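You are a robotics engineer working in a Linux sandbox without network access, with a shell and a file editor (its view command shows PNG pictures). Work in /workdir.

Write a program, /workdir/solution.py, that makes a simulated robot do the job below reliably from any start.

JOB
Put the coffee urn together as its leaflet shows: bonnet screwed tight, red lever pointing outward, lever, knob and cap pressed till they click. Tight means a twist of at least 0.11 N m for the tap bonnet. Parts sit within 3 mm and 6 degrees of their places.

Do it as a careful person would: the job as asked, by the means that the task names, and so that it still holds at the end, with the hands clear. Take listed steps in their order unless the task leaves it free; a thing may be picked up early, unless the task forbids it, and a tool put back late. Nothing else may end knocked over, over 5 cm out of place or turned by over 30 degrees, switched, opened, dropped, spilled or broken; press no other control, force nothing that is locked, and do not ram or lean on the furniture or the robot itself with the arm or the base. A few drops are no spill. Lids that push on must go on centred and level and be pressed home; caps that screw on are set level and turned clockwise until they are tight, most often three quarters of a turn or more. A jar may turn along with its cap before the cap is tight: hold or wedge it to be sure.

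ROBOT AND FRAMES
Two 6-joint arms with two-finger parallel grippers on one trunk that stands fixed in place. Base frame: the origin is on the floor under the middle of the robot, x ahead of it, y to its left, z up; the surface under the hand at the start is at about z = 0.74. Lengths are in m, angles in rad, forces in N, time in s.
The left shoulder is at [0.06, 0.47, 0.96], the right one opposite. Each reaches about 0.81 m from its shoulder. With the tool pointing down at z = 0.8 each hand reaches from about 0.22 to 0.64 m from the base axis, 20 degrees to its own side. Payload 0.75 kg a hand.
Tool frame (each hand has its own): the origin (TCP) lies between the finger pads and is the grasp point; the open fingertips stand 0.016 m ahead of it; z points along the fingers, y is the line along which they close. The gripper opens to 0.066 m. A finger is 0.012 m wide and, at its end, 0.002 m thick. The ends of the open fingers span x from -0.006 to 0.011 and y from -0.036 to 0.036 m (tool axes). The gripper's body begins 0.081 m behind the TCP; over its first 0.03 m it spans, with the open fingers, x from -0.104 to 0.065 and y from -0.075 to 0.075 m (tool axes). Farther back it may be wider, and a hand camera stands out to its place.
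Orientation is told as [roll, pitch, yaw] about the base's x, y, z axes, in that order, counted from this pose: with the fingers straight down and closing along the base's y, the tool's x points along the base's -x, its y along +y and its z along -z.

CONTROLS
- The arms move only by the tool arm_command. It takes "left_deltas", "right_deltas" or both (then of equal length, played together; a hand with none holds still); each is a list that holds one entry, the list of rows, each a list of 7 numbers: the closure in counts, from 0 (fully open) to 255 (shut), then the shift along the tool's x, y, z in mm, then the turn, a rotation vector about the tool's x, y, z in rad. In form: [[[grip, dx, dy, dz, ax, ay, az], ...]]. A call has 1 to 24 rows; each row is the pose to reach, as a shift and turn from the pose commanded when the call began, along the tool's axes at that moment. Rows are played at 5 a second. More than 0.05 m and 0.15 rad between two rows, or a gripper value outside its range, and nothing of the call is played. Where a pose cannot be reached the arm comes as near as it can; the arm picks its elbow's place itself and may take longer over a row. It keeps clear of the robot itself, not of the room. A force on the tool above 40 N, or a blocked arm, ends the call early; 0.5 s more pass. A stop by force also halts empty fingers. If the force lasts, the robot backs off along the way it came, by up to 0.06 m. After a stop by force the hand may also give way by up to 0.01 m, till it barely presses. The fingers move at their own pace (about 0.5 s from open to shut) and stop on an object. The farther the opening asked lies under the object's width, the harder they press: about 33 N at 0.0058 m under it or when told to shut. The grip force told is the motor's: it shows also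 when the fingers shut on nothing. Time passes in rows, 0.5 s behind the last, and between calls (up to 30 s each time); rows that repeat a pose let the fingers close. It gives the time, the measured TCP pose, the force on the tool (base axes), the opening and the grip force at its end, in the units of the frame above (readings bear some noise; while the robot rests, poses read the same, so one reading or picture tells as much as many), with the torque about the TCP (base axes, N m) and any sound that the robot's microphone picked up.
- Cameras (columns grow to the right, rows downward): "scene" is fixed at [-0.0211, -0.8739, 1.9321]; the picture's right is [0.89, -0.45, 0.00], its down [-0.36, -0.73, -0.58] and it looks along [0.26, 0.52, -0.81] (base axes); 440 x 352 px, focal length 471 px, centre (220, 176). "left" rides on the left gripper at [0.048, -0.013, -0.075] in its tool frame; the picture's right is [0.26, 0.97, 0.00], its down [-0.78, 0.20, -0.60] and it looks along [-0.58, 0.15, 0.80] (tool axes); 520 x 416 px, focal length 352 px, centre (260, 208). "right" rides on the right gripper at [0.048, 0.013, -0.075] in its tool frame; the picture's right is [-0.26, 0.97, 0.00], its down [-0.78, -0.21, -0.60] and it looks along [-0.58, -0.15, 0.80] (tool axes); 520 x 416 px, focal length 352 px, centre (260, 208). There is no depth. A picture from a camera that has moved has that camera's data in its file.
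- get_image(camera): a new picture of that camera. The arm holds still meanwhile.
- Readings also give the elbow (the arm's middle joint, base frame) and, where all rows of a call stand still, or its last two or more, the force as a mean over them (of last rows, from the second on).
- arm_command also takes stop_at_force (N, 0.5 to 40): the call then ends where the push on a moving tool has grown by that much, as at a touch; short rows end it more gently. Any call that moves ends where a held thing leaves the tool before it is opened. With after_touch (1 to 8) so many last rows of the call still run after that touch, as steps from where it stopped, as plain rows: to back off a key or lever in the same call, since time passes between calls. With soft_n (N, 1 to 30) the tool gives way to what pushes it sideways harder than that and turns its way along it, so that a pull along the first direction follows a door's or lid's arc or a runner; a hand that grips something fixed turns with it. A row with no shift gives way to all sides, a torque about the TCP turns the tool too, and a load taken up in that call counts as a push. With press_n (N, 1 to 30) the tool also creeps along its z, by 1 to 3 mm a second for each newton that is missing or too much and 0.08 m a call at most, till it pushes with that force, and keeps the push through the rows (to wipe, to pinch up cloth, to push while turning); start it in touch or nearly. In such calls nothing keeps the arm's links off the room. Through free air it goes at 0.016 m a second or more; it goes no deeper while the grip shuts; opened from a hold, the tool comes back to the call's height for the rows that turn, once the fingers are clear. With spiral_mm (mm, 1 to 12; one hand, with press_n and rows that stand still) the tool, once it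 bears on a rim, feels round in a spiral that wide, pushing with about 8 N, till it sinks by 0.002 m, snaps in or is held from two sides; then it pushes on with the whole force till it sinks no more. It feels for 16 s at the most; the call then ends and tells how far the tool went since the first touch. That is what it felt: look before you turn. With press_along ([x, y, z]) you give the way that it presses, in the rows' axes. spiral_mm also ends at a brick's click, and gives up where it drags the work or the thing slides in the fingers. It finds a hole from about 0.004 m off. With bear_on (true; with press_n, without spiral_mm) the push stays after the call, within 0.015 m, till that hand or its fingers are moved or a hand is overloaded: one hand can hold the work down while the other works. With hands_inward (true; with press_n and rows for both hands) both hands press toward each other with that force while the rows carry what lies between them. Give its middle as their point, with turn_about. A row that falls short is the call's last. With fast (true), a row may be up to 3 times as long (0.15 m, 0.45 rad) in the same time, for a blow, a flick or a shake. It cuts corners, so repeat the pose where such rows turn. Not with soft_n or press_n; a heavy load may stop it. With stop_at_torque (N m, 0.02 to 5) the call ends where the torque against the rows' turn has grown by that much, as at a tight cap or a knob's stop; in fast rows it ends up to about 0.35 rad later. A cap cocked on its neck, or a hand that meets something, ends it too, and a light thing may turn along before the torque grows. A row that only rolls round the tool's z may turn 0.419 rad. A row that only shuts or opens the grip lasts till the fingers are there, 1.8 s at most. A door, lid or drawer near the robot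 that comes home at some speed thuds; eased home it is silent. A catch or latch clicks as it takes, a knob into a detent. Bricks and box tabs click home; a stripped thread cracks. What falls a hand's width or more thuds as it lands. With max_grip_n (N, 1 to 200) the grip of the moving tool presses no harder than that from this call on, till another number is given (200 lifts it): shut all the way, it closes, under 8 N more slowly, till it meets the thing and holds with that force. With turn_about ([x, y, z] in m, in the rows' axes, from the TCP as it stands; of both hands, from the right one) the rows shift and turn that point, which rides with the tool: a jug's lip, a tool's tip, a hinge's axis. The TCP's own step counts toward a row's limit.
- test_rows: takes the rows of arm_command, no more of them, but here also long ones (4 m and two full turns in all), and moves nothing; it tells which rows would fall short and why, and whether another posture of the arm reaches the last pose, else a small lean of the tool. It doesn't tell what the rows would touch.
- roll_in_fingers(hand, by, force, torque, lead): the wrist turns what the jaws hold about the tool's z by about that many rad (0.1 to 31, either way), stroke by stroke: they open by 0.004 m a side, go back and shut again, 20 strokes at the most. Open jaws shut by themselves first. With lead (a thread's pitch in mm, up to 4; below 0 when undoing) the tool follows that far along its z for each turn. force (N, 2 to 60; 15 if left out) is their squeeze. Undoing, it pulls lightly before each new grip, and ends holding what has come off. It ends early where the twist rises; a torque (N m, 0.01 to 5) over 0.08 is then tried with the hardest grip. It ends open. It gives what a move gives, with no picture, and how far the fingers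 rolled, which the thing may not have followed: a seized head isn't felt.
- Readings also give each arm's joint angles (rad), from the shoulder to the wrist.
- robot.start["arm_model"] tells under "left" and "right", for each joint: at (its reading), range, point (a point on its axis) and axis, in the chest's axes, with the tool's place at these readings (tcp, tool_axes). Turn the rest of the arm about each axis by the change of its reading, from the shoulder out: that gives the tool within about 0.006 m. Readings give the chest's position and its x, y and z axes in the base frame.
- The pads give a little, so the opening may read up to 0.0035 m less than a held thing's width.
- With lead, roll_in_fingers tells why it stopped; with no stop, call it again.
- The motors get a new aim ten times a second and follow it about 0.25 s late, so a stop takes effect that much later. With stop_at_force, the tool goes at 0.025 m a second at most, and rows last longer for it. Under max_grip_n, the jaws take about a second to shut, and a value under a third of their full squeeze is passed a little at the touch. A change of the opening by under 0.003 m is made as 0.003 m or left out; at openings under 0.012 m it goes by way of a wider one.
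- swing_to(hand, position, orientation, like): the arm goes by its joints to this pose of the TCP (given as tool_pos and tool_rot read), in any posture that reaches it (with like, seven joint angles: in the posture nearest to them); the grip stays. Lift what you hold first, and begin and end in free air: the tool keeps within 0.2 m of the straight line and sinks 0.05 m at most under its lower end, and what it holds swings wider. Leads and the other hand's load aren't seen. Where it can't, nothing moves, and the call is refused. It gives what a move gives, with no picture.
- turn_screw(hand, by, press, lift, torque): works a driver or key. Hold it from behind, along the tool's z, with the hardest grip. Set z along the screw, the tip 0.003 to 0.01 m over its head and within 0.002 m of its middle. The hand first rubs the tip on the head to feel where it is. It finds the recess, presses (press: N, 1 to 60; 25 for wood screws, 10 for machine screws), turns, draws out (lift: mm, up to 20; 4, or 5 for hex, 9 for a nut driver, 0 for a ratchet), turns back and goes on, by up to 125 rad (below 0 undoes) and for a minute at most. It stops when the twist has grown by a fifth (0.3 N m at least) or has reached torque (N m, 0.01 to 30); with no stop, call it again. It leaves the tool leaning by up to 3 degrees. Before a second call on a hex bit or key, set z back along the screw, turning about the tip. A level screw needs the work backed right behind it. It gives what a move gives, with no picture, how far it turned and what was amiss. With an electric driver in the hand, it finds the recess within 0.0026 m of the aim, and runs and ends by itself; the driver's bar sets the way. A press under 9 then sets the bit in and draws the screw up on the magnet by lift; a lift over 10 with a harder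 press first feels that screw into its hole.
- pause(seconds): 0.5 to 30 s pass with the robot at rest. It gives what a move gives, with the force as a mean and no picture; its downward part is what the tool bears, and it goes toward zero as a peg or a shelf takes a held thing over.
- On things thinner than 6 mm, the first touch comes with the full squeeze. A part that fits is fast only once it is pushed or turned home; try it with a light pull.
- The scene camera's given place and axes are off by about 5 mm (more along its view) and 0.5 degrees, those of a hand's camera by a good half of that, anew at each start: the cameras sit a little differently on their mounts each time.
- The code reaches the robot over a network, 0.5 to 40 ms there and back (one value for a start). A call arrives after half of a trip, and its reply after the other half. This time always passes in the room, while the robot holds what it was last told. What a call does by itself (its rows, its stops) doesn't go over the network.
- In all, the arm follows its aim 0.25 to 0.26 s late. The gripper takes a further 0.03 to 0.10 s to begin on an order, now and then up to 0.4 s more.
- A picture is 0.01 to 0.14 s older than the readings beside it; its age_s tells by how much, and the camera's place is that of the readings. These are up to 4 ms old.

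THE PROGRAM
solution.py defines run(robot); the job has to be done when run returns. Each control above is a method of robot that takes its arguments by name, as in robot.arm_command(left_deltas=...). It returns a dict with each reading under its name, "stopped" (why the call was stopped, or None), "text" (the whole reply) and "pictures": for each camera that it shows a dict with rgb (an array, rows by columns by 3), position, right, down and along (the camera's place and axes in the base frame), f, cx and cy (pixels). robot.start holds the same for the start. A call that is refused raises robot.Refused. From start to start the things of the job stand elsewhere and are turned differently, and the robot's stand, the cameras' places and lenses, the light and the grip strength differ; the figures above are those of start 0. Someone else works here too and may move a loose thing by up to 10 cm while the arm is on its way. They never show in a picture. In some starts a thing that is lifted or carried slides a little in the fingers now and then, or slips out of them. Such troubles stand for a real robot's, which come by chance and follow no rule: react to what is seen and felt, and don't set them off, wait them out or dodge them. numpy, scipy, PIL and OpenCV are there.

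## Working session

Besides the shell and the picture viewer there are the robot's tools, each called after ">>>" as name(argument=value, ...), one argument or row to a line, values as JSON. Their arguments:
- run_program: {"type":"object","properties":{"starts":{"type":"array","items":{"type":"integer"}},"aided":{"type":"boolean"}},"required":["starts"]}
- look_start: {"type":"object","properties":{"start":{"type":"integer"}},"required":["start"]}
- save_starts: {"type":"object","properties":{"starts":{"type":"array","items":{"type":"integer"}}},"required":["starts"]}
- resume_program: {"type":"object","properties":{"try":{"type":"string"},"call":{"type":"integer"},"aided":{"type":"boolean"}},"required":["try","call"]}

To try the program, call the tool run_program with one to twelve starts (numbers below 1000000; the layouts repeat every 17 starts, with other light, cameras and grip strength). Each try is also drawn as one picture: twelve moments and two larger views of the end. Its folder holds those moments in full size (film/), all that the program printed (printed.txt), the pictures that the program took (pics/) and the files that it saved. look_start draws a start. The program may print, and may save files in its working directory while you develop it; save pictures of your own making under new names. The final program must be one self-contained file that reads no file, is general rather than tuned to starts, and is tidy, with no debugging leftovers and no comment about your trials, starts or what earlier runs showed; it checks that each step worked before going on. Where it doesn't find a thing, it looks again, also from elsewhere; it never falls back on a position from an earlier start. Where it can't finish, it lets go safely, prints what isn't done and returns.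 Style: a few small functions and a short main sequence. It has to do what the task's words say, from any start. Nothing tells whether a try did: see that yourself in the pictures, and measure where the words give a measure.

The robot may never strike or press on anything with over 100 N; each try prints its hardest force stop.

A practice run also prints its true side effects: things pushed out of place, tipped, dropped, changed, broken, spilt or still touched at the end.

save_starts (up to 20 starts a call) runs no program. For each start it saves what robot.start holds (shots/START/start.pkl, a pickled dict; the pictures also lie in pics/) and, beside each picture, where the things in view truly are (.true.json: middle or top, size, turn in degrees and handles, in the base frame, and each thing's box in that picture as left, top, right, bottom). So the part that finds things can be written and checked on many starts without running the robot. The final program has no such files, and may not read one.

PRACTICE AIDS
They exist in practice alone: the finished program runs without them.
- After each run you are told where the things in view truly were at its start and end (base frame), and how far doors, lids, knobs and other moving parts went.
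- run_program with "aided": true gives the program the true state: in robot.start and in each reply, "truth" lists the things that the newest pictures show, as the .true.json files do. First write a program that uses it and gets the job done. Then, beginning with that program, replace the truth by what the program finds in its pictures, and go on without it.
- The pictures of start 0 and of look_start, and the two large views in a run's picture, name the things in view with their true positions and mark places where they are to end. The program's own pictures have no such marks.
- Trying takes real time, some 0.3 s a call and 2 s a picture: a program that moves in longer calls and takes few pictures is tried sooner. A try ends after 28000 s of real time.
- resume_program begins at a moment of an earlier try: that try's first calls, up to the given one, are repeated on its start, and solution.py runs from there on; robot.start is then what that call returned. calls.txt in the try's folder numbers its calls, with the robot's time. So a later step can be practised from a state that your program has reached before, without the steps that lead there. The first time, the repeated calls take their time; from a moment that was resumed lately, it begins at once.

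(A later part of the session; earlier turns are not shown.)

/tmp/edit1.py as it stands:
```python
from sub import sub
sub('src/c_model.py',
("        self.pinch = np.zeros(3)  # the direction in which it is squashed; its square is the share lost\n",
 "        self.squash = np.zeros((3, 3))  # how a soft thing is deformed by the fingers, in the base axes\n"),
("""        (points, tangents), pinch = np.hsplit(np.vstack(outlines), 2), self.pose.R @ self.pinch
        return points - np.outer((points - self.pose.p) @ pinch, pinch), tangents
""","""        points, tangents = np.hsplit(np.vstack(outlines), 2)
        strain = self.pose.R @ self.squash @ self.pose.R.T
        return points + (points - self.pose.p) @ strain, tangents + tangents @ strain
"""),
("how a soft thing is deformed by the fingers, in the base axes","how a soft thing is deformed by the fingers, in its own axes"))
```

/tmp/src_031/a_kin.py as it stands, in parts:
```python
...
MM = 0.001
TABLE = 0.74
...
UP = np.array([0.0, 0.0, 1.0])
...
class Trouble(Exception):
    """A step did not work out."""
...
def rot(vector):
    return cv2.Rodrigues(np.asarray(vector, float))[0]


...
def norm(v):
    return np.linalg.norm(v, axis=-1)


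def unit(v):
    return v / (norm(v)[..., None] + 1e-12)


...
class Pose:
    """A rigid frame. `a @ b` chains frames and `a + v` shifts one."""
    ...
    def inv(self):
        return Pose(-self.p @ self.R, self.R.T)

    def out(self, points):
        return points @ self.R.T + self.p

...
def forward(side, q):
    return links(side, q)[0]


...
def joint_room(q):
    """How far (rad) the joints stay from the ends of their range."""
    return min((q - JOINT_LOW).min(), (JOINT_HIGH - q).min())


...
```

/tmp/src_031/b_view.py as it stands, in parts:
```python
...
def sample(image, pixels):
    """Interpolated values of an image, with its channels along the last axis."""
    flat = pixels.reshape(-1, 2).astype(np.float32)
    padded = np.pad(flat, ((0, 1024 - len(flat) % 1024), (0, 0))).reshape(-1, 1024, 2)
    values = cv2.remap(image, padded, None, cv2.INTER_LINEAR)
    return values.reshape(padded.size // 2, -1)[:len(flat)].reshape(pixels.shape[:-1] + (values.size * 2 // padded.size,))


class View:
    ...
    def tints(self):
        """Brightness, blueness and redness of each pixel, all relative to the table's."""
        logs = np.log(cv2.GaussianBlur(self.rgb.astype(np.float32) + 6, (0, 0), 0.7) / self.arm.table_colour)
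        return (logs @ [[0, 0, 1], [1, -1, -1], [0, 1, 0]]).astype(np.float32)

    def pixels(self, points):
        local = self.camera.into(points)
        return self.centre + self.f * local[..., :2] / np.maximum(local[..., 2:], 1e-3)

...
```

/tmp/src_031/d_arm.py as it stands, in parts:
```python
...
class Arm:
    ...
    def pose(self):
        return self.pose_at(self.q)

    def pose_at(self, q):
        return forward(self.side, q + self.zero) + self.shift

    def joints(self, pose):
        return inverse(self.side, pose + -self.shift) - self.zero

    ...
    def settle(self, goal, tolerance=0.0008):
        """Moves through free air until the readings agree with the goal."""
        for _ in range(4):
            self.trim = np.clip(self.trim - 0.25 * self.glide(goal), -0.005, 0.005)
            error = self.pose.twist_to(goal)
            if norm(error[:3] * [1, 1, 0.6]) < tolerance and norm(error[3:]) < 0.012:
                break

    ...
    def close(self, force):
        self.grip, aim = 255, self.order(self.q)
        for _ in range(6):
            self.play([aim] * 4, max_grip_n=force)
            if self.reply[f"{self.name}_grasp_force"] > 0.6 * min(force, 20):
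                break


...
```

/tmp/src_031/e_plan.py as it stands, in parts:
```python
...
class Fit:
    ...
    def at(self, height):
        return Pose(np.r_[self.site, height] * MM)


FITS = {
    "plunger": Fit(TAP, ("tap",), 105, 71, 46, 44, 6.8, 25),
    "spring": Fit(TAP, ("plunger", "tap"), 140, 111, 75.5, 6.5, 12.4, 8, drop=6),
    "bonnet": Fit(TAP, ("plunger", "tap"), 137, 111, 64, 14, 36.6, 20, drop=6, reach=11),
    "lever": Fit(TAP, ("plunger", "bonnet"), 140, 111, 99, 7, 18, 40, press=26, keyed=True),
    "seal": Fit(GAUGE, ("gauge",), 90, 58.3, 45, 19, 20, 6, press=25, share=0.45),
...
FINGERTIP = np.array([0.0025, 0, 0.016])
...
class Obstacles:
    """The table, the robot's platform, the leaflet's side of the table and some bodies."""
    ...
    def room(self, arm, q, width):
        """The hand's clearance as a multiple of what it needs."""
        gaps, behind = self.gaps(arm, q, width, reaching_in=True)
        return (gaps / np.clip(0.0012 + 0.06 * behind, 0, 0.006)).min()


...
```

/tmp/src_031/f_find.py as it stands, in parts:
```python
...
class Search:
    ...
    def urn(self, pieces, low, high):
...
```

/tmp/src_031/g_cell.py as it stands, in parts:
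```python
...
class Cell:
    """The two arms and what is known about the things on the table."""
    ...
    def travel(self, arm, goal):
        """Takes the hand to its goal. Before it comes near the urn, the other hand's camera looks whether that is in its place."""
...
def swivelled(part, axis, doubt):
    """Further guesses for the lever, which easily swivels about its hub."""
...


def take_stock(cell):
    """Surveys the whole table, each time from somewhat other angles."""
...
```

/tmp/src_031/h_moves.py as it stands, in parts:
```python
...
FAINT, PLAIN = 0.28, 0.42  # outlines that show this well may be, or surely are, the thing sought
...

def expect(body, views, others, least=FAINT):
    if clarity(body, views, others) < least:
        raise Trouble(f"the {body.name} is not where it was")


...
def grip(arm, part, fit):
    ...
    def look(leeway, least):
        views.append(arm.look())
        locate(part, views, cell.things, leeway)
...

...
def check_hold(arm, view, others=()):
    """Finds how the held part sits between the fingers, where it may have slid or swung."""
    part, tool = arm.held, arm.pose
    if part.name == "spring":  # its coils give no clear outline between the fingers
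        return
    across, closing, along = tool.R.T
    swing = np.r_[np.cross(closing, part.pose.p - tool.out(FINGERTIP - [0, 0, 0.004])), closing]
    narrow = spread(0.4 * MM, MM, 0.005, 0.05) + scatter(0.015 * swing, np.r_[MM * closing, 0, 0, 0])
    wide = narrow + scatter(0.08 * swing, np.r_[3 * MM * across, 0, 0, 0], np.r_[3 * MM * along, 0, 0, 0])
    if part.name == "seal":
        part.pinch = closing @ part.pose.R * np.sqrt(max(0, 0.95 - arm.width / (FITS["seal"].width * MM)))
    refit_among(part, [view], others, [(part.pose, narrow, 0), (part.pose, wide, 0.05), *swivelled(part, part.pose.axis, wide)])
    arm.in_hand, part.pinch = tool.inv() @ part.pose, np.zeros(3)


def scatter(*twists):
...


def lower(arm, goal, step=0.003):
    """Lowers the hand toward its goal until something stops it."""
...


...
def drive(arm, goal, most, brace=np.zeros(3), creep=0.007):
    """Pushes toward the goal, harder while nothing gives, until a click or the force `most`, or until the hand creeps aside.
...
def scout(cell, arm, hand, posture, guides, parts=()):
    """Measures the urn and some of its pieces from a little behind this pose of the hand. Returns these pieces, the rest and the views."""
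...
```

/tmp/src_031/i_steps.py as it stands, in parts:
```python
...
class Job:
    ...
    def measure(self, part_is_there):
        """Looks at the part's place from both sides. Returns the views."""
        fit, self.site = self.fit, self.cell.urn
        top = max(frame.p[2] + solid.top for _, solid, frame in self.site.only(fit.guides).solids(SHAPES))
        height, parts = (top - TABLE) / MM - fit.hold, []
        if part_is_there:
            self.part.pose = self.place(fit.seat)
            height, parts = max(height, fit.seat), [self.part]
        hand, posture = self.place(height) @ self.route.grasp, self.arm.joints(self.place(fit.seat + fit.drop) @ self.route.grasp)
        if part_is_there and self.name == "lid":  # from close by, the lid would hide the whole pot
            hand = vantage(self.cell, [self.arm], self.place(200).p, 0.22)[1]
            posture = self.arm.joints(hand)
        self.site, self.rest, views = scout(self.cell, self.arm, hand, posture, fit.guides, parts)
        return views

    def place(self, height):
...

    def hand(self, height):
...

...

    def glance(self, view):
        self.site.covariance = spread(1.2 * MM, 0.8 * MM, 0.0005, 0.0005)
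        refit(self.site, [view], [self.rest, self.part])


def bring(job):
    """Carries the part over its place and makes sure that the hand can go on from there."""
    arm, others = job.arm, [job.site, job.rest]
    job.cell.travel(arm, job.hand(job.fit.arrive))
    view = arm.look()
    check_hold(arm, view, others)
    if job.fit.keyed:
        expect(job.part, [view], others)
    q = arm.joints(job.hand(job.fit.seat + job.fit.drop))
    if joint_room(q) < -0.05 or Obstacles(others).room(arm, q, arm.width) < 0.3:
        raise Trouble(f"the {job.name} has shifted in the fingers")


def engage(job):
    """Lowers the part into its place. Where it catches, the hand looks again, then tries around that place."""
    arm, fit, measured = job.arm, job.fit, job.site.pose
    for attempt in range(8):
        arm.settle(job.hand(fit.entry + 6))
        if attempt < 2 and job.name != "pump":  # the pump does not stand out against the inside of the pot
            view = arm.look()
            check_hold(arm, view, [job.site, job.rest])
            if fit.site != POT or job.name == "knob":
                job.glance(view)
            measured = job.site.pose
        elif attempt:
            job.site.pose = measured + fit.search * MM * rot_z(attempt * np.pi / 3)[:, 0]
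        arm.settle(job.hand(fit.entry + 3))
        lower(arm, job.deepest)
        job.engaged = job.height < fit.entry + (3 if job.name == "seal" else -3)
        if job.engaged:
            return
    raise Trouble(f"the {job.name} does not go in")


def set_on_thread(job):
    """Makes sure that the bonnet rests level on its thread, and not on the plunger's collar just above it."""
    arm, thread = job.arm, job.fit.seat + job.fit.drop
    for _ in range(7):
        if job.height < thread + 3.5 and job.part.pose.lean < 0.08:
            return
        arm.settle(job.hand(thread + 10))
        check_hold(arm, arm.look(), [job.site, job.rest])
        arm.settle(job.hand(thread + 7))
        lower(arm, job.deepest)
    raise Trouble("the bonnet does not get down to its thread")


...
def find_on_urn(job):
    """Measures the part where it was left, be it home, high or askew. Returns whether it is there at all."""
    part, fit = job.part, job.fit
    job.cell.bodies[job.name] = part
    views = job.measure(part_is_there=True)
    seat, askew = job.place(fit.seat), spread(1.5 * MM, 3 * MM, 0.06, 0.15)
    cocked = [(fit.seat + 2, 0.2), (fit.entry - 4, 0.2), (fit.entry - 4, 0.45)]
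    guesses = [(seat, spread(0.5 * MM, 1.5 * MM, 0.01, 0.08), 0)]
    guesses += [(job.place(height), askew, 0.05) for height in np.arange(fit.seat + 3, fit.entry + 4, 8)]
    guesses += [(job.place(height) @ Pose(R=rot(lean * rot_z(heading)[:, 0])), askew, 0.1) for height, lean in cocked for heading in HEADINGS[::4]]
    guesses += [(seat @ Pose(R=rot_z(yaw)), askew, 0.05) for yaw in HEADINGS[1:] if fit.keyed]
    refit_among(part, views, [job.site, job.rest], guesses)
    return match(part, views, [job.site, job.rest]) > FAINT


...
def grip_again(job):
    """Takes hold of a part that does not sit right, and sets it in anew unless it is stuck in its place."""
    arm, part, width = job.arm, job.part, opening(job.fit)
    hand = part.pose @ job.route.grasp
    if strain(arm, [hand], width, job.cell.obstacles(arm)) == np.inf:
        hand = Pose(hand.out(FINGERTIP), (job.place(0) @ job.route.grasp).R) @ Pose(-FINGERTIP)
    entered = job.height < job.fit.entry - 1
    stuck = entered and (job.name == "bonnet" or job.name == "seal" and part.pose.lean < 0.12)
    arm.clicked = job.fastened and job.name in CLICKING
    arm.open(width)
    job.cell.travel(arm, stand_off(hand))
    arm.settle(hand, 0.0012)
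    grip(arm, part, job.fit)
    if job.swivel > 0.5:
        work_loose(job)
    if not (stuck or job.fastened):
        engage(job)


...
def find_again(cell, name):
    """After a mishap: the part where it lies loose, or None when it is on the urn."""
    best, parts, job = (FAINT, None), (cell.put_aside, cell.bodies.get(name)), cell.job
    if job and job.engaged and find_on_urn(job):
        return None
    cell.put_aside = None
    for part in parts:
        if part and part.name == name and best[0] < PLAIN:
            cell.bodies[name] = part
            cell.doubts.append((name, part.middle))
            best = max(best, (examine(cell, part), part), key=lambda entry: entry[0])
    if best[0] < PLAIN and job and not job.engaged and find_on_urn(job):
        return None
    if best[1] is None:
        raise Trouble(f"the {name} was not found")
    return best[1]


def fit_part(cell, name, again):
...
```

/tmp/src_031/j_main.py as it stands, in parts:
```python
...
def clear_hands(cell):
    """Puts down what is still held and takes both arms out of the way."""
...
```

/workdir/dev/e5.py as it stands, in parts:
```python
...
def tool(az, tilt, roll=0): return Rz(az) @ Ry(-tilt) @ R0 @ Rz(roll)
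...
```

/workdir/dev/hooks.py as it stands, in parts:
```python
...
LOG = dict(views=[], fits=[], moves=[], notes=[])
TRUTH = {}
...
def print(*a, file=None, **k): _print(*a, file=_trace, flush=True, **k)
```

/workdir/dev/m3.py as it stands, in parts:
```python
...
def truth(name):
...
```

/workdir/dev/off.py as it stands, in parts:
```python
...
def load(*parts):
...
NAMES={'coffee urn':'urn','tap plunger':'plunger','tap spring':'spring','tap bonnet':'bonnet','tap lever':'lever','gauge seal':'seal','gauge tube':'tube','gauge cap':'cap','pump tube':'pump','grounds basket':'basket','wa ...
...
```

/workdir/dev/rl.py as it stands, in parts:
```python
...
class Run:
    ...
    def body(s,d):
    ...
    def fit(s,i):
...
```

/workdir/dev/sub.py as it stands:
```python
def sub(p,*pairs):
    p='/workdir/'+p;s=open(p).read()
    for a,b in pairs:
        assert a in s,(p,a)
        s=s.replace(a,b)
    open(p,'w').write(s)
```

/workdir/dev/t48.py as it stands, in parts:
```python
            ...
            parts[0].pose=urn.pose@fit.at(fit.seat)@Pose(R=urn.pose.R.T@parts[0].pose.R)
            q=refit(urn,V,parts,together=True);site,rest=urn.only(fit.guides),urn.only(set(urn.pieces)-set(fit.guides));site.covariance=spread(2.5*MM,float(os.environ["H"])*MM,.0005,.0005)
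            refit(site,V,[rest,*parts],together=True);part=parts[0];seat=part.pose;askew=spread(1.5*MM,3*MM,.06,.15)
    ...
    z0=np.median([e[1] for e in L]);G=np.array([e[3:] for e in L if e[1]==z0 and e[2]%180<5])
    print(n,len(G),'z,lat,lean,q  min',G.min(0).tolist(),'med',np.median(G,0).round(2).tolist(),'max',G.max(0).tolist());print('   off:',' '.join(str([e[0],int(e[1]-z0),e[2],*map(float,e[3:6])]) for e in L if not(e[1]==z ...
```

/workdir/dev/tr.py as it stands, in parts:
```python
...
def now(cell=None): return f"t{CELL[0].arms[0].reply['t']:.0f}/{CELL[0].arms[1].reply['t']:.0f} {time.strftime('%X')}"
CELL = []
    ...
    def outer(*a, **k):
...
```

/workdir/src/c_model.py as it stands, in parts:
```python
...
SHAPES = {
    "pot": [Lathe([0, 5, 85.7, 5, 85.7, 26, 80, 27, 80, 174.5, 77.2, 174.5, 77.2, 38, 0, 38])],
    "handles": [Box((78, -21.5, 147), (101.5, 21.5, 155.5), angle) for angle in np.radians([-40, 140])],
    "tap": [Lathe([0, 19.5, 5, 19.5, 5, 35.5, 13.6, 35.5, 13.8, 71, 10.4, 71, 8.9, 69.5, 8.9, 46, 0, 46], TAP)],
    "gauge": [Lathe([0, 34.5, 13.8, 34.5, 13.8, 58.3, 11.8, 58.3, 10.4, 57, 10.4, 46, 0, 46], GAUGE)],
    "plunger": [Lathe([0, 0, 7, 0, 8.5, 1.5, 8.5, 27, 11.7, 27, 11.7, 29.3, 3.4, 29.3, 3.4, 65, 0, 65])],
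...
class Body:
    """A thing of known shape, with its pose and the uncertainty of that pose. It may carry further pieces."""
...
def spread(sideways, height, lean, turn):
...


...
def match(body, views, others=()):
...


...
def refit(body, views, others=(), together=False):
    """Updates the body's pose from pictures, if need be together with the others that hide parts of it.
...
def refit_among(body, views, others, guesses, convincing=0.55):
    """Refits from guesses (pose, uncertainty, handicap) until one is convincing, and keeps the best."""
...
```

```bash
cd /workdir/dev; cat > t51.py <<'E'
# bias at the hover: (true hover - true seated) - (estimated hover - estimated seat), along the hand's heading
from rl import *
import collections
D=collections.defaultdict(list)
for d in sorted(sum((glob.glob(f'/workdir/runs/{r}_*/log.pkl') for r in sys.argv[1:]),[])):
    r=Run(d.split('/')[-2]);F=r.L['fits'];V=r.L['views'];done=set()
    def T(k,n): return next((t for t in V[k]['truth'] or [] if NAMES.get(t['name'])==n),None)
    for i,f in enumerate(F):
        if f['tag']=='glance':
            js=[j for j in range(i) if F[j]['view']==f['view'] and F[j]['tag']=='check_hold*']
            part=next((o for o in f['others'] if o['name']!='urn'),None)
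            if not part or part['name'] in done: continue
            n=part['name'];done.add(n)
            k=[g['view'] for g in F[i:] if g['tag']=='find_on_urn*' and n in g['after']['pieces']]
            if not k: continue
            a,b=T(f['view'],n),T(k[-1],n);ua,ub=T(f['view'],'urn'),T(k[-1],'urn')
            if not(a and b and ua and ub) or n=='bonnet' or 3<b['tilt']<177: continue
            arm=r.arm(V[f['view']]['arm']);tool=arm.pose_at(V[f['view']]['q']);side=unit(tool.R[:,1]*[1,1,0]);fwd=np.cross(side,UP)
            B=r.body(part);site=r.body(f['after']);S=Body(n,site.pose@FITS[n].at(FITS[n].seat))
            e=(np.array(a['centre'])-b['centre']-(np.array(ua['centre'])-ub['centre'])-(B.middle-S.middle))*1e3
            D[n].append([e@fwd,e@side,e[2]])
            if n=='seal': print(d.split('/')[-2][-3:],np.round(D[n][-1],1),end=' ')
print()
for n,L in D.items(): print(n,len(L),'mean',np.mean(L,0).round(2).tolist(),'sd',np.std(L,0).round(2).tolist())
E
python3 t51.py 023 027 028 029; python3 rl.py 032_start128 v27 v41 v43 v42
```

```text
t70 [ 1.8  0.3 -1.5] t76 [-0.6 -1.0 -0.1] t78 [ 0.7 -0.0 -0.6] t79 [ 1.0 -0.9 -1.0] t80 [ 1.0 -0.0 -0.9] t82 [ 1.8  0.8 -1.7] t84 [-2.9  3.5 -1.9] t88 [-0.1  0.3 -0.3] t92 [ 4.1 -4.6 -1.1] t94 [ 0.9 -0.6 -1.8] 125 [ 1.4 -0.5 -0.9] 127 [ 1.8  0.2 -0.5] 129 [ 1.8 -0.2 -0.9] 130 [ 0.7  0.3 -0.5] 131 [ 8.6 -5.5 -1.1] 132 [ 2.6  0.3 -1.6] 139 [ 1.1  0.2 -1.2] 143 [ 1.2 -0.3 -0.4] 141 [ 1.0 -0.0 -0.4] 144 [ 1.1 -0.7  0.0] 147 [ 1.4 -0.4 -1.4] 148 [ 0.7  0.9 -1.2] 149 [ 2.1 -0.5 -2.2] 151 [ 1.6  1.5 -1.3] 156 [ 0.5  0.4 -0.9] 
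plunger 32 mean [-0.17, -0.21, 0.41] sd [0.79, 0.5, 0.84]
spring 32 mean [0.55, 0.09, 0.38] sd [1.45, 0.72, 1.54]
lever 29 mean [-0.01, -0.26, -0.71] sd [2.45, 2.16, 0.99]
seal 25 mean [1.42, -0.26, -1.01] sd [1.89, 1.67, 0.57]
tube 30 mean [0.24, -0.0, 1.13] sd [0.69, 0.53, 0.93]
cap 30 mean [0.3, -0.17, -0.58] sd [1.02, 0.59, 0.81]
knob 30 mean [1.18, -0.01, 0.12] sd [3.45, 0.49, 1.36]
```

View /workdir/view/a.png

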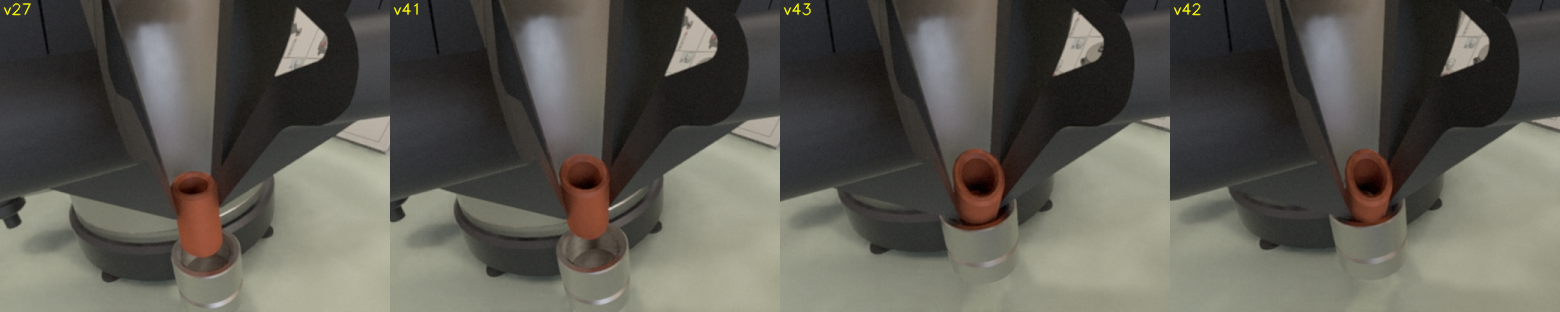

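```bash
cd /workdir/dev; PYTHONPATH=.:$PYTHONPATH python3 /tmp/edit1.py; cat > t52.py <<'E'
# in-hand fit of the seal from several swing guesses (run 032), against the truth
from rl import *
load('defgh')
SW=float(sys.argv[1]);EL=float(sys.argv[2]);errs=[]
for d in sorted(glob.glob('/workdir/runs/032_*/log.pkl')):
    r=Run(d.split('/')[-2]);F=r.L['fits'];I=[i for i,f in enumerate(F) if f['tag']=='check_hold*' and 'seal' in f['after']['pieces']][::2]
    v,b,_,o,f=r.fit(I[0]);hold=v.tool.inv()@b.pose;out=[];t0=None;seen=set()
    for i in I:
        v,b,_,o,f=r.fit(i)
        if v.index in seen or v.index>42: continue
        seen.add(v.index)
        b.pose=v.tool@hold;tool=v.tool;across,closing,along=tool.R.T;pivot=tool.out(FINGERTIP-[0,0,.004])
        c=closing@b.pose.R;s=max(0,.95-v.width/.02);b.squash=s*(SW*(np.eye(3)-np.outer(c,c))+(EL-SW)*np.outer(UP,UP)-np.outer(c,c))
        swing=np.r_[np.cross(closing,b.pose.p-pivot),closing]
        narrow=spread(.4*MM,MM,.005,.05)+scatter(.015*swing,np.r_[MM*closing,0,0,0]);wide=narrow+scatter(.08*swing,np.r_[3*MM*across,0,0,0],np.r_[3*MM*along,0,0,0])
        mid=narrow+scatter(.04*swing)
        G=[(Pose(pivot,rot(a*closing))@(b.pose+-pivot),mid,0.0) for a in (-.1,.1,-.2,.2,-.32,.32)]
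        p0=b.pose
        if t0 is None: t0=np.array(v.truth['seal']['centre'])-b.middle
        fits=[]
        for b.pose,b.covariance,h in [(p0,narrow,0),(p0,wide,.05)]+G: fits.append((refit(b,[v],o)-h,b.pose))
        k=int(np.argmax([x[0] for x in fits]));b.pose=fits[k][1];hold=tool.inv()@b.pose;t=v.truth.get('seal')
        if t:
            side=unit(closing*[1,1,0]);fwd=np.cross(side,UP);e=(np.array(t['centre'])-b.middle-t0)*1e3;lean=np.degrees(b.pose.lean)
            out.append(f"{k}:{lean:.0f}/{t['tilt']}({e@fwd:.0f},{e[2]:.0f})q{fits[k][0]*100:.0f}");errs.append([lean-t['tilt'],e@fwd,e[2],fits[k][0]])
    print(d.split('/')[-2][-3:],' '.join(out),flush=True)
print('mean',np.mean(errs,0).round(2).tolist(),'sd',np.std(errs,0).round(2).tolist())
E
(python3 t52.py 0 0 > /tmp/a1.txt & python3 t52.py .1 .1 > /tmp/a2.txt; wait); cat /tmp/a1.txt /tmp/a2.txt
```

```text
126 3:1/1(0,0)q63 0:1/1(1,1)q61 2:4/6(1,1)q59 2:4/6(0,1)q60 0:1/3(1,-0)q61 4:7/8(1,-0)q60 0:8/9(1,0)q57 4:14/15(1,-1)q60 2:14/14(1,-0)q60
128 1:1/1(2,-2)q51 2:0/1(3,-2)q52 2:2/3(3,-3)q49 4:8/8(3,-2)q48 2:10/10(2,-2)q49 4:15/15(2,-1)q47 1:13/14(3,-2)q43 2:18/18(4,-2)q51 2:19/19(3,-2)q48
131 3:4/1(1,-0)q58 0:3/0(1,1)q55 0:3/1(1,1)q57 0:2/2(2,1)q56 0:1/2(1,1)q57 2:2/3(1,1)q59 1:1/3(2,-0)q54 0:1/2(2,-0)q60 0:5/6(-2,2)q64
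132 2:0/0(0,-1)q66 2:1/1(1,-1)q64 2:3/3(1,-0)q65 2:4/4(1,-1)q65 4:6/6(1,-1)q66 0:4/6(0,0)q64 2:3/3(-2,-0)q62 1:5/15(1,-1)q35 1:1/1(1,-1)q60
145 0:1/1(0,-1)q54 2:0/1(2,-2)q52 0:0/2(1,-1)q49 2:4/6(2,-2)q50 4:9/10(2,-1)q48 2:10/10(2,-2)q50 2:9/9(1,-2)q49 4:13/13(2,-2)q53 2:12/12(2,-2)q47
166 0:1/0(0,0)q66 0:1/0(1,1)q64 3:3/1(1,0)q67 2:1/2(1,1)q59 2:3/3(1,1)q61 2:3/4(1,-0)q64 2:4/4(1,0)q64 2:7/7(2,0)q64 2:3/3(0,0)q63
t84 2:0/1(0,-0)q62 0:0/1(1,-0)q60 2:0/0(0,-0)q61 0:0/1(0,-0)q61 2:2/1(1,-0)q60 0:2/3(1,0)q61 2:2/2(0,0)q61 0:1/1(1,-1)q60 0:0/0(0,-0)q60
t92 3:3/1(1,0)q60 0:1/1(1,1)q54 2:2/4(1,1)q56 2:5/7(2,1)q55 0:5/8(1,1)q53 4:14/16(0,1)q54 0:10/12(0,1)q56 0:9/11(0,1)q56 2:11/11(0,1)q56
mean [-0.53, 1.04, -0.36, 0.57] sd [1.5, 0.95, 1.12, 0.06]
126 0:0/1(-0,1)q62 0:0/1(-0,1)q61 2:5/6(0,1)q59 2:5/6(-1,1)q61 0:1/3(-0,1)q61 4:7/8(-0,1)q60 2:9/9(-1,1)q55 4:15/15(-0,0)q59 2:14/14(-1,1)q59
128 2:0/1(0,-1)q54 2:0/1(1,-1)q50 2:2/3(1,-1)q48 2:7/8(1,-1)q47 4:10/10(1,-1)q47 4:15/15(0,-0)q46 1:13/14(2,-1)q43 2:18/18(2,-1)q51 2:19/19(2,-1)q48
131 0:1/1(0,0)q60 0:1/0(0,2)q59 0:1/1(0,1)q59 0:1/2(1,2)q59 0:1/2(1,2)q60 2:2/3(1,1)q60 2:2/3(-1,2)q58 2:1/2(-0,1)q60 0:5/6(-4,3)q64
132 3:2/0(-0,-0)q66 2:0/1(1,-0)q65 2:3/3(-0,1)q65 2:4/4(-0,-0)q65 4:6/6(-0,0)q65 2:6/6(-1,1)q63 2:3/3(-2,1)q62 1:5/15(-0,0)q34 1:0/1(0,0)q59
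145 0:0/1(0,-1)q55 0:0/1(1,-1)q53 0:0/2(0,-0)q50 2:5/6(1,-1)q51 4:9/10(1,-0)q48 2:10/10(1,-1)q50 2:9/9(0,-1)q49 2:13/13(1,-1)q53 2:12/12(1,-1)q47
166 3:2/0(-0,1)q65 0:1/0(0,2)q66 3:3/1(-0,1)q67 4:2/2(-0,2)q59 2:3/3(0,2)q62 2:4/4(-1,1)q63 2:4/4(-0,1)q64 2:7/7(0,2)q64 0:3/3(-1,2)q62
t84 0:0/1(-0,0)q62 0:1/1(-0,1)q60 2:1/0(-1,1)q60 0:1/1(-1,1)q60 2:2/1(0,1)q60 2:3/3(-0,1)q61 0:2/2(-1,1)q61 0:1/1(-0,1)q60 0:0/0(-1,1)q60
t92 3:2/1(0,1)q61 0:1/1(0,1)q56 2:3/4(0,1)q57 2:5/7(1,2)q57 0:5/8(0,2)q55 4:15/16(-1,2)q56 0:10/12(-1,2)q57 0:9/11(-1,2)q56 0:10/11(-1,2)q57
mean [-0.49, -0.01, 0.63, 0.57] sd [1.42, 0.88, 1.05, 0.06]
```

```bash
cd /workdir/dev; cat > t53.py <<'E'
# elbow angle and tilt at the moment each part is let go
from rl import *
for d in sorted(sum((glob.glob(f'/workdir/runs/{r}_*/log.pkl') for r in sys.argv[1:]),[])):
    r=Run(d.split('/')[-2]);last={};first={}
    for m in r.L['moves']:
        if m['held']: last[m['held']]=m;first.setdefault(m['held'],m)
    s=int(d.split('start')[1].split('/')[0])
    f=lambda m:f"{m['arm'][0]}{m['q'][2]*57.3:.0f}/{180-np.degrees(forward(-1 if m['arm']=='right' else 1,m['q']).lean):.0f}"
    print(s%17,s,' '.join(f"{n[:3]} {f(m)}" for n,m in last.items() if m['q'][2]<1.0),'| picks',' '.join(f"{n[:3]} {f(m)}" for n,m in first.items() if m['q'][2]<1.0))
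E
python3 t53.py 023 027 028 029 | sort -n; cat mock.py
```

```text
2 70 spr l55/22 lid l51/22 kno l43/20 | picks 
3 139 tub r48/4 cap r50/9 bas r54/18 spr l47/52 lid l43/52 kno l39/50 | picks 
3 156 tub r48/5 cap r47/9 bas r53/18 lid l38/50 kno l40/51 | picks spr r41/38
3 88 tub r50/4 cap r54/9 bas r57/18 spr l49/52 lid l42/50 kno l41/50 | picks 
5 124 plu r56/20 spr r53/17 bon r51/24 lev r46/23 tub r54/22 cap r50/21 bas r46/40 spr l55/37 lid l55/39 kno l48/36 | picks 
5 141 plu r54/19 spr r52/17 bon r56/25 lev r51/17 tub r52/22 cap r52/20 bas r51/40 kno l46/39 | picks 
6 125 bas r56/17 lid l44/49 kno l41/46 | picks cap r52/22 spr r48/38
7 126 plu r54/13 bon r54/23 lev r50/12 tub r46/8 spr l48/40 lid l46/41 kno l56/49 | picks 
7 143 plu r55/13 bon r56/23 lev r56/12 tub r44/7 spr l48/40 lid l46/41 kno l35/37 | picks 
7 92 plu r55/14 bon r56/22 lev r55/13 tub r50/7 bas r49/30 spr l47/40 lid l47/41 | picks 
8 127 plu r54/31 bon r51/40 lev r39/38 tub r50/8 cap r43/8 bas r53/38 kno l51/28 | picks 
8 144 plu r54/29 bon r48/40 tub r52/8 cap r50/9 bas r55/39 lid l56/30 kno l54/30 | picks 
8 76 plu r57/32 bon r51/39 lev r42/40 tub r53/9 cap r48/9 bas r53/38 lid l56/30 kno l56/31 | picks 
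9 128 plu r52/22 spr r48/20 bon r55/40 cap r56/9 bas r49/29 spr l46/31 | picks 
9 145 plu r55/22 spr r49/20 bon r49/40 cap r56/8 spr l47/31 | picks sea r51/30
9 94 plu r50/20 spr r50/19 bon r55/40 bas r48/29 spr l47/31 kno l57/39 | picks sea r40/21
10 129 plu r51/13 bon r51/23 lev l52/3 tub r53/7 cap r50/9 bas r50/29 lid l54/31 kno l50/30 | picks 
10 78 plu r51/13 bon r50/23 lev l56/3 tub r53/7 cap r50/9 bas r49/30 lid l56/31 kno l55/31 | picks 
11 130 spr r43/18 tub r55/11 cap r52/11 kno l54/31 | picks 
11 147 spr r42/18 tub r55/10 cap r53/10 kno l53/30 | picks 
11 79 spr r43/18 cap r54/10 lid l56/30 kno l53/30 | picks 
12 131 plu r54/42 spr r54/42 sea r49/31 tub r44/31 cap r36/30 kno l54/25 | picks 
12 148 plu r57/44 spr r54/42 sea r54/42 tub r49/40 cap r45/40 lid l55/26 | picks 
12 80 plu r53/40 spr r54/41 sea r39/32 tub r55/41 cap r51/40 | picks 
13 132 bon r45/32 lev l54/14 sea r56/32 tub r50/31 cap r47/31 bas l50/29 spr l49/31 lid l42/29 kno l31/28 | picks 
13 149 plu r57/32 bon r40/32 lev l56/15 sea r55/31 tub r51/31 cap r48/32 bas l50/29 spr l48/31 lid l41/29 | picks 
13 81 bon r56/41 lev l41/4 sea r56/32 tub r52/32 cap r47/32 bas l52/29 spr l52/31 lid l43/30 | picks 
14 82 plu r50/12 spr r50/11 bon r40/23 lev r44/12 bas r56/29 spr l48/42 lid l46/44 kno l28/37 | picks 
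15 134  | picks 
15 151 bon r53/39 lev r37/20 cap r55/19 bas r49/40 spr l50/40 lid l45/40 kno l41/39 | picks 
15 83 spr r43/20 bon r57/39 | picks 
16 84 lev r52/1 tub r50/9 cap r50/9 bas r56/29 spr l51/51 lid l48/50 kno l50/51 | picks 
from off import *
load('abcdefghij')
def found(s):
    cell=Cell.__new__(Cell);cell.pieces={p:Pose() for p in("pot","handles","tap","gauge")}
    cell.bodies={n:Body(n,Pose(*v),cell.pieces if n=='urn' else None) for n,v in pickle.load(open(f'/tmp/found{s}.pkl','rb')).items()}
    return cell,0,0
class V: pass
class M(Arm):
    def __init__(s,name):
        s.name=name;s.side=1 if name=='left' else -1;s.zero=np.zeros(6);s.shift=np.zeros(3);s.held=s.in_hand=None;s.mount=nominal_mount(s.side);s.trim=np.zeros(6);s.clicked=s.steadying=False;s.grip=0;s.width=.066
        s.q=s.aim=s.joints(station(s,*PARKED));s.reply={'stopped':None,name+'_wrist_torque':[0,0,0]};s.n=0
    def order(s,q,travel=0,wrench=np.zeros(6)): return q if not wrench.any() else s.joints(s.pose_at(q)+-0.0002*UP)
    def go(s,q):
        if joint_room(q)<-.1: OUT.append(f'JR{joint_room(q):.2f}@{sys._getframe(3).f_code.co_name}')
        if np.abs(q-s.q).max()>.5 and sys._getframe(1).f_code.co_name=='play': OUT.append(f'JUMP@{sys._getframe(3).f_code.co_name}')
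        s.q=s.aim=q
        if s.held: s.held.pose=s.pose@s.in_hand
    def play(s,aims,**k):
        s.n+=1
        for a in aims: s.go(a)
        if s.grip<255: s.width=.066*(1-s.grip/255)
        g=Obstacles([b for b in CELL.things if b is not s.held and b.name!=NOW[0]]).gaps(s,s.q,s.width,reaching_in=True)[0].min()
        if g<0 and sys._getframe(2).f_code.co_name not in ('steadied','lower','push','drive') and sys._getframe(1).f_code.co_name!='push': OUT.append(f'HIT{g*1e3:.0f}@{sys._getframe(2).f_code.co_name}')
    def swing(s,q): s.n+=1;s.go(q)
    def close(s,f): s.grip=255;s.width=sys._getframe(1).f_locals['fit'].width*MM if sys._getframe(1).f_code.co_name=='grip' else s.width
    def look(s): LOOKS[0]+=1;v=V();v.tool=s.pose;return v
def refit(*a,**k): return .5
def match(*a): return .5
def refit_among(*a,**k): pass
_stroke=stroke
def stroke(job,h,a,b,p): return _stroke(job,h,a,b,p)*0+.3*(len(job.twists)>5)
def follow(job,h): job.part.pose=job.place(h-2);return True
_tamp=tamp
def tamp(job,f): _tamp(job,f);job.fastened=True
def lower(arm,goal): arm.glide(goal+.004*UP)
def drive(arm,goal,most,brace=0,creep=0): push(arm,goal,-most*UP);arm.ease()
_way=way_to
def way_to(arm,goal,o):
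    w=_way(arm,goal,o);WAYS.append(len(w));return w
_plan=plan
def plan(*a):
    r=_plan(*a);OUT.append(f"{NOW[0][:3]}:{r.arm.name[0]}{np.degrees(np.arctan2(-r.grasp.R[2,0],-r.grasp.R[2,2])):.0f}"+'*'*bool(r.spot)+(f'({r.cost:.1f})' if r.cost>3 else ''));return r
_ft=fingertips_on
def fingertips_on(cell,arms,p):
    arm,h=_ft(cell,arms,p);OUT.append(f"[{arm.name[0]}{180-np.degrees(h.lean):.0f} e{arm.joints(h)[2]:.1f}]" if h else '[none]');return arm,h
for s in map(int,sys.argv[1:]):
    CELL,_,_=found(s);CELL.job=CELL.put_aside=None;CELL.doubts=[];CELL.arms=[M('right'),M('left')];OUT=[];NOW=[0];LOOKS=[0];WAYS=[];t0=time.time()
    for n in FITS:
        NOW[0]=n
        try: fit_part(CELL,n,False)
        except Trouble as e:
            OUT.append(f'!!{e}');CELL.job=None;CELL.bodies.pop(n);CELL.pieces[n]=FITS[n].at(FITS[n].seat)
            for a in CELL.arms: a.held=None;a.q=a.joints(station(a,*PARKED))
    clear_hands(CELL)
    print(s%17,' '.join(o for i,o in enumerate(OUT) if o!=OUT[i-1]),LOOKS,[a.n for a in CELL.arms],f'{time.time()-t0:.0f}s',flush=True)
```

```bash
cd /workdir/dev; cat > /tmp/edit2.py <<'E'
from sub import sub
sub('src/h_moves.py',
('''    across, closing, along = tool.R.T
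    swing = np.r_[np.cross(closing, part.pose.p - tool.out(FINGERTIP - [0, 0, 0.004])), closing]
''','''    (across, closing, along), pivot = tool.R.T, tool.out(FINGERTIP - [0, 0, 0.004])
    swing = np.r_[np.cross(closing, part.pose.p - pivot), closing]
'''),
('''    if part.name == "seal":
        part.pinch = closing @ part.pose.R * np.sqrt(max(0, 0.95 - arm.width / (FITS["seal"].width * MM)))
    refit_among(part, [view], others, [(part.pose, narrow, 0), (part.pose, wide, 0.05), *swivelled(part, part.pose.axis, wide)])
    arm.in_hand, part.pinch = tool.inv() @ part.pose, np.zeros(3)
''','''    guesses, soft = [(part.pose, narrow, 0), (part.pose, wide, 0.05), *swivelled(part, part.pose.axis, wide)], part.name == "seal"
    if soft:  # it flattens, swells a little in the other directions, and swings at a light touch
        flattening = max(0, 0.95 - arm.width / (FITS["seal"].width * MM))
        part.squash = flattening * (0.1 * np.eye(3) - 1.1 * scatter(closing @ part.pose.R))
        guesses += [(Pose(pivot, rot(sign * angle * closing)) @ (part.pose + -pivot), narrow + scatter(0.04 * swing), 0.01)
                    for angle in (0.1, 0.2, 0.32, 0.46) for sign in (1, -1)]
    refit_among(part, [view], others, guesses, convincing=1 if soft else 0.55)
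    arm.in_hand, part.squash = tool.inv() @ part.pose, np.zeros((3, 3))
'''))
sub('src/i_steps.py',
('''def bring(job):
    """Carries the part over its place and makes sure that the hand can go on from there."""
    arm, others = job.arm, [job.site, job.rest]
    job.cell.travel(arm, job.hand(job.fit.arrive))
    view = arm.look()
    check_hold(arm, view, others)
    if job.fit.keyed:
        expect(job.part, [view], others)
    q = arm.joints(job.hand(job.fit.seat + job.fit.drop))
    if joint_room(q) < -0.05 or Obstacles(others).room(arm, q, arm.width) < 0.3:
        raise Trouble(f"the {job.name} has shifted in the fingers")
''','''def bring(job):
    """Carries the part over its place."""
    job.cell.travel(job.arm, job.hand(job.fit.arrive))
    view = job.look_at_hold()
    if job.fit.keyed:
        expect(job.part, [view], [job.site, job.rest])


def check_room(job):
    """Makes sure that the hand can take the part all the way to its seat, as it is held now."""
    q = job.arm.joints(job.hand(job.fit.seat + job.fit.drop))
    if joint_room(q) < -0.05 or Obstacles([job.site, job.rest]).room(job.arm, q, job.arm.width) < 0.3:
        raise Trouble(f"the {job.name} has shifted in the fingers")


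def enters(job):
    """Lowers the part. Returns whether it has gone in. The seal needs a push for that, too light to tip it over on the rim."""
    arm, soft = job.arm, job.name == "seal"
    if soft:
        arm.close(30)
    arm.settle(job.hand(job.fit.entry + 3))
    lower(arm, job.deepest)
    if soft:
        drive(arm, job.deepest, 6, creep=0.0028)
        job.look_at_hold()
    return job.height < job.fit.entry - 3 and not (soft and job.part.pose.lean > 0.15)
'''),
('''        arm.settle(job.hand(fit.entry + 6))
        if attempt < 2 and job.name != "pump":  # the pump does not stand out against the inside of the pot
            view = arm.look()
            check_hold(arm, view, [job.site, job.rest])
            if fit.site''','''        check_room(job)
        arm.settle(job.hand(fit.entry + 6))
        if attempt < 2 and job.name != "pump":  # the pump does not stand out against the inside of the pot
            view = job.look_at_hold()
            if fit.site'''),
('''        arm.settle(job.hand(fit.entry + 3))
        lower(arm, job.deepest)
        job.engaged = job.height < fit.entry + (3 if job.name == "seal" else -3)
''','''        job.engaged = enters(job)
'''),
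('''        check_hold(arm, arm.look(), [job.site, job.rest])
        arm.settle(job.hand(thread + 7))''','''        job.look_at_hold()
        arm.settle(job.hand(thread + 7))'''),
('''    def glance(self, view):''','''    def look_at_hold(self):
        view = self.arm.look()
        check_hold(self.arm, view, [self.site, self.rest])
        return view

    def glance(self, view):'''),
('''    grip(arm, part, job.fit)
    if job.swivel''','''    grip(arm, part, job.fit)
    arm.taken_from = job.place(0)
    if job.swivel'''),
('''    return match(part, views, [job.site, job.rest]) > FAINT
''','''    red = redness(part.pose.out(0.75 * SHAPES[job.name][0].top * UP), views) > 0.35
    return match(part, views, [job.site, job.rest]) > FAINT and (red or job.name not in ("lever", "seal"))
'''),
('''    if job and job.engaged and find_on_urn(job):
        return None
''','''    engaged = job and job.engaged
    if engaged:
        job.engaged = False
        if find_on_urn(job):
            return None
'''),
("and job and not job.engaged and find_on_urn(job)","and job and not engaged and find_on_urn(job)"))
sub('src/h_moves.py',
('''def expect(body''','''def redness(point, views):
    return max(sample(view.tints(), view.pixels(point))[2] for view in views)


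def expect(body'''))
E
PYTHONPATH=.:$PYTHONPATH python3 /tmp/edit2.py; cat > t54.py <<'E'
# redness and match at the inspections, with the part there and with its place empty
from rl import *
load('defgh')
import collections
R=collections.defaultdict(list)
for d in sorted(sum((glob.glob(f'/workdir/runs/{r}_*/log.pkl') for r in sys.argv[2:]),[])):
    r=Run(d.split('/')[-2]);F=r.L['fits']
    for name in sys.argv[1].split(','):
        fit=FITS[name];I=[i for i,f in enumerate(F) if f['tag']=='find_on_urn*' and name in f['after']['pieces'] and F[i-1]['tag']=='scout']
        for i in I:
            v,b0,b1,o,f=r.fit(i);V=[r.view(k) for k in f['views']];top=0.75*SHAPES[name][0].top*UP
            R[name,'there red'].append(redness(b1.pose.out(top),V));R[name,'there q'].append(f['quality'])
        H=[j for j in range(I[0]) if F[j]['tag']=='locate*' and name in F[j]['after']['pieces']] if I else []
        if not H: continue
        k=[j for j in range(H[-1]) if F[j]['tag']=='scout'][-1];_,_,site,oo,g=r.fit(k);V=[r.view(k) for k in g['views']]
        seat=site.pose@fit.at(fit.seat);askew=spread(1.5*MM,3*MM,.06,.15)
        refit_among(b0,V,[site,*oo],[(seat,spread(.5*MM,1.5*MM,.01,.08),0)]+[(seat+UP*(h-fit.seat)*MM,askew,.05) for h in np.arange(fit.seat+3,fit.entry+4,8)])
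        e=seat.inv()@b0.pose;e.p[2]*=1 if e.p[2]>0 else .3;err=max(norm(e.p)/.003,e.lean/.105);q=match(b0,V,[site,*oo])
        R[name,'empty red'].append(redness(b0.pose.out(top),V));R[name,'empty q'].append(q);R[name,'empty ok'].append(q*(err<1))
for k,v in sorted(R.items()):
    if 'red' not in k[1] or k[0] in('seal','lever'): print(*k,len(v),np.percentile(v,[0,10,50,90,100]).round(2).tolist())
E
(timeout 560 python3 t54.py seal,lever,cap,knob,lid,spreader 027 029 > /tmp/a1.txt 2>&1 & timeout 560 python3 t54.py plunger,spring,bonnet,tube,pump,basket 027 029 > /tmp/a2.txt 2>&1; wait); cat /tmp/a1.txt /tmp/a2.txt
```

```text
cap empty ok 16 [0.0, 0.0, 0.04, 0.15, 0.16]
cap empty q 16 [0.07, 0.09, 0.15, 0.2, 0.22]
cap there q 20 [0.42, 0.46, 0.53, 0.59, 0.63]
knob empty ok 16 [0.0, 0.0, 0.17, 0.24, 0.37]
knob empty q 16 [0.16, 0.16, 0.18, 0.32, 0.42]
knob there q 16 [0.25, 0.3, 0.35, 0.45, 0.5]
lever empty ok 16 [0.0, 0.0, 0.08, 0.1, 0.12]
lever empty q 16 [0.07, 0.07, 0.1, 0.15, 0.17]
lever empty red 16 [-0.03, 0.0, 0.06, 0.09, 0.1]
lever there q 17 [0.51, 0.54, 0.59, 0.61, 0.62]
lever there red 17 [0.94, 1.0, 1.1, 1.15, 1.21]
lid empty ok 16 [0.0, 0.0, 0.19, 0.25, 0.26]
lid empty q 16 [0.17, 0.2, 0.24, 0.25, 0.26]
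lid there q 18 [0.42, 0.59, 0.67, 0.71, 0.73]
seal empty ok 16 [0.0, 0.0, 0.18, 0.29, 0.31]
seal empty q 16 [0.16, 0.17, 0.2, 0.31, 0.31]
seal empty red 16 [0.02, 0.07, 0.1, 0.13, 0.14]
seal there q 21 [0.21, 0.37, 0.58, 0.63, 0.65]
seal there red 21 [0.8, 0.84, 1.12, 1.23, 1.25]
spreader empty ok 16 [0.22, 0.29, 0.35, 0.38, 0.41]
spreader empty q 16 [0.22, 0.29, 0.35, 0.38, 0.41]
spreader there q 18 [0.32, 0.55, 0.65, 0.68, 0.71]
basket empty ok 16 [0.0, 0.0, 0.0, 0.0, 0.0]
basket empty q 16 [0.17, 0.17, 0.19, 0.22, 0.24]
basket there q 16 [0.64, 0.66, 0.69, 0.72, 0.73]
bonnet empty ok 16 [0.1, 0.15, 0.19, 0.24, 0.24]
bonnet empty q 16 [0.1, 0.15, 0.19, 0.24, 0.24]
bonnet there q 19 [0.48, 0.49, 0.53, 0.61, 0.61]
plunger empty ok 16 [0.19, 0.2, 0.25, 0.29, 0.3]
plunger empty q 16 [0.19, 0.2, 0.25, 0.29, 0.3]
plunger there q 16 [0.6, 0.67, 0.7, 0.73, 0.73]
pump empty ok 16 [0.0, 0.0, 0.04, 0.05, 0.06]
pump empty q 16 [0.04, 0.04, 0.06, 0.13, 0.14]
pump there q 16 [0.39, 0.41, 0.46, 0.56, 0.63]
spring empty ok 16 [0.0, 0.0, 0.0, 0.0, 0.0]
spring empty q 16 [0.18, 0.24, 0.28, 0.33, 0.33]
spring there q 16 [0.34, 0.37, 0.4, 0.45, 0.46]
tube empty ok 16 [0.0, 0.0, 0.0, 0.11, 0.18]
tube empty q 16 [0.1, 0.1, 0.16, 0.2, 0.22]
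tube there q 16 [0.36, 0.44, 0.47, 0.54, 0.56]
```

```bash
cd /workdir/dev; sed -e 's/site,rest=urn.only(fit.guides),urn.only(set(urn.pieces)-set(fit.guides))/G=os.environ["G"].split(",");site,rest=urn.only(G),urn.only(set(urn.pieces)-set(G))/' -e 's/^import collections/import collections,os/' -e "s/print('   off:'/print(np.sort(G[:,1]).tolist(),np.sort(G[:,0]).tolist());print('   off:'/" t41.py > t48.py; (G=pot,pump,basket python3 t48.py spreader 023 027 028 029 > /tmp/a1.txt & G=pump python3 t48.py spreader 023 027 028 029 > /tmp/a2.txt; wait); cat /tmp/a1.txt /tmp/a2.txt
```

```text
spreader 32 z,lat,lean,q  min [-0.1, 0.1, 0.0, 0.52] med [0.8, 0.7, 0.55, 0.58] max [1.7, 1.5, 1.0, 0.64]
[0.1, 0.3, 0.3, 0.3, 0.4, 0.5, 0.5, 0.5, 0.5, 0.5, 0.6, 0.6, 0.6, 0.6, 0.7, 0.7, 0.7, 0.8, 0.8, 0.9, 0.9, 1.0, 1.1, 1.1, 1.1, 1.1, 1.2, 1.2, 1.2, 1.3, 1.3, 1.5] [-0.1, -0.1, -0.0, 0.1, 0.2, 0.2, 0.2, 0.3, 0.3, 0.3, 0.4, 0.5, 0.6, 0.7, 0.7, 0.8, 0.8, 0.8, 0.8, 0.9, 1.0, 1.1, 1.1, 1.1, 1.1, 1.2, 1.3, 1.3, 1.3, 1.4, 1.5, 1.7]
   off: 
spreader 32 z,lat,lean,q  min [-0.9, 0.1, 0.1, 0.52] med [-0.2, 0.6, 0.5, 0.58] max [5.6, 2.7, 1.0, 0.64]
[0.1, 0.2, 0.2, 0.3, 0.3, 0.3, 0.3, 0.4, 0.4, 0.4, 0.4, 0.5, 0.5, 0.5, 0.5, 0.6, 0.6, 0.8, 0.8, 0.8, 0.8, 0.8, 0.8, 0.9, 0.9, 1.0, 1.0, 1.1, 1.2, 2.0, 2.6, 2.7] [-0.9, -0.7, -0.6, -0.6, -0.6, -0.6, -0.5, -0.5, -0.4, -0.4, -0.4, -0.3, -0.3, -0.3, -0.2, -0.2, -0.2, -0.2, -0.2, -0.1, 0.0, 0.0, 0.1, 0.1, 0.2, 0.2, 0.6, 0.7, 0.8, 4.6, 5.2, 5.6]
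   off: 
```

```bash
cd /workdir/dev; cat > /tmp/edit3.py <<'E'
from sub import sub
sub('src/i_steps.py',
('''        height, parts = (top - TABLE) / MM - fit.hold, []
''','''        height, parts, guides = (top - TABLE) / MM - fit.hold, [], fit.guides
'''),
('''        self.site, self.rest, views = scout(self.cell, self.arm, hand, posture, fit.guides, parts)
''','''        if part_is_there and self.name == "spreader":  # it hides its own guides
            guides += ("pot",)
        self.site, self.rest, views = scout(self.cell, self.arm, hand, posture, guides, parts)
'''),
('''    red = redness(part.pose.out(0.75 * SHAPES[job.name][0].top * UP), views) > 0.35
    return match(part, views, [job.site, job.rest]) > FAINT and (red or job.name not in ("lever", "seal"))
''','''    if job.name in ("lever", "seal") and redness(part.pose.out(0.75 * SHAPES[job.name][0].top * UP), views) < 0.35:
        return False
    resembles_its_place = job.name in ("plunger", "spreader")
    return match(part, views, [job.site, job.rest]) > (PLAIN if resembles_its_place else FAINT)
'''))
E
PYTHONPATH=.:$PYTHONPATH python3 /tmp/edit3.py; cat > sealx.py <<'E'

_enters = enters; TRIES = []
def enters(job):
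    arm, measured = job.arm, job.site.pose
    side = unit(arm.pose.R[:, 1] * [1, 1, 0]); fwd = np.cross(side, UP)
    k = int(abs(CELL[0].urn.pose.p[0]) * 1e7) % 4; off = [(0, 0), (3.5, 0), (-3.5, 0), (2.5, 2.5)][k] if not TRIES else (0, 0)
    TRIES.append(1); job.site.pose = measured + MM * (off[0] * fwd + off[1] * side)
    r = _enters(job); job.site.pose = measured; t = TRUTH.get('seal', {})
    print(f"PUSH off{off} {r} h{job.height:.1f} true {t.get('centre', [0, 0, 0])[2] * 1000 - 755:.0f} lean {np.degrees(job.part.pose.lean):.0f}/{t.get('tilt')} v{len(LOG['views']) - 1}")
    return r

def _run(robot):
    cell = Cell(robot)
    for k in range(2):
        try:
            clear_hands(cell); take_stock(cell); fit_part(cell, 'seal', k > 0); break
        except Trouble as e: print('trouble', e)
    print('done')
E
./mk.sh hooks tr sealx
```

```text
2094 solution.py
```

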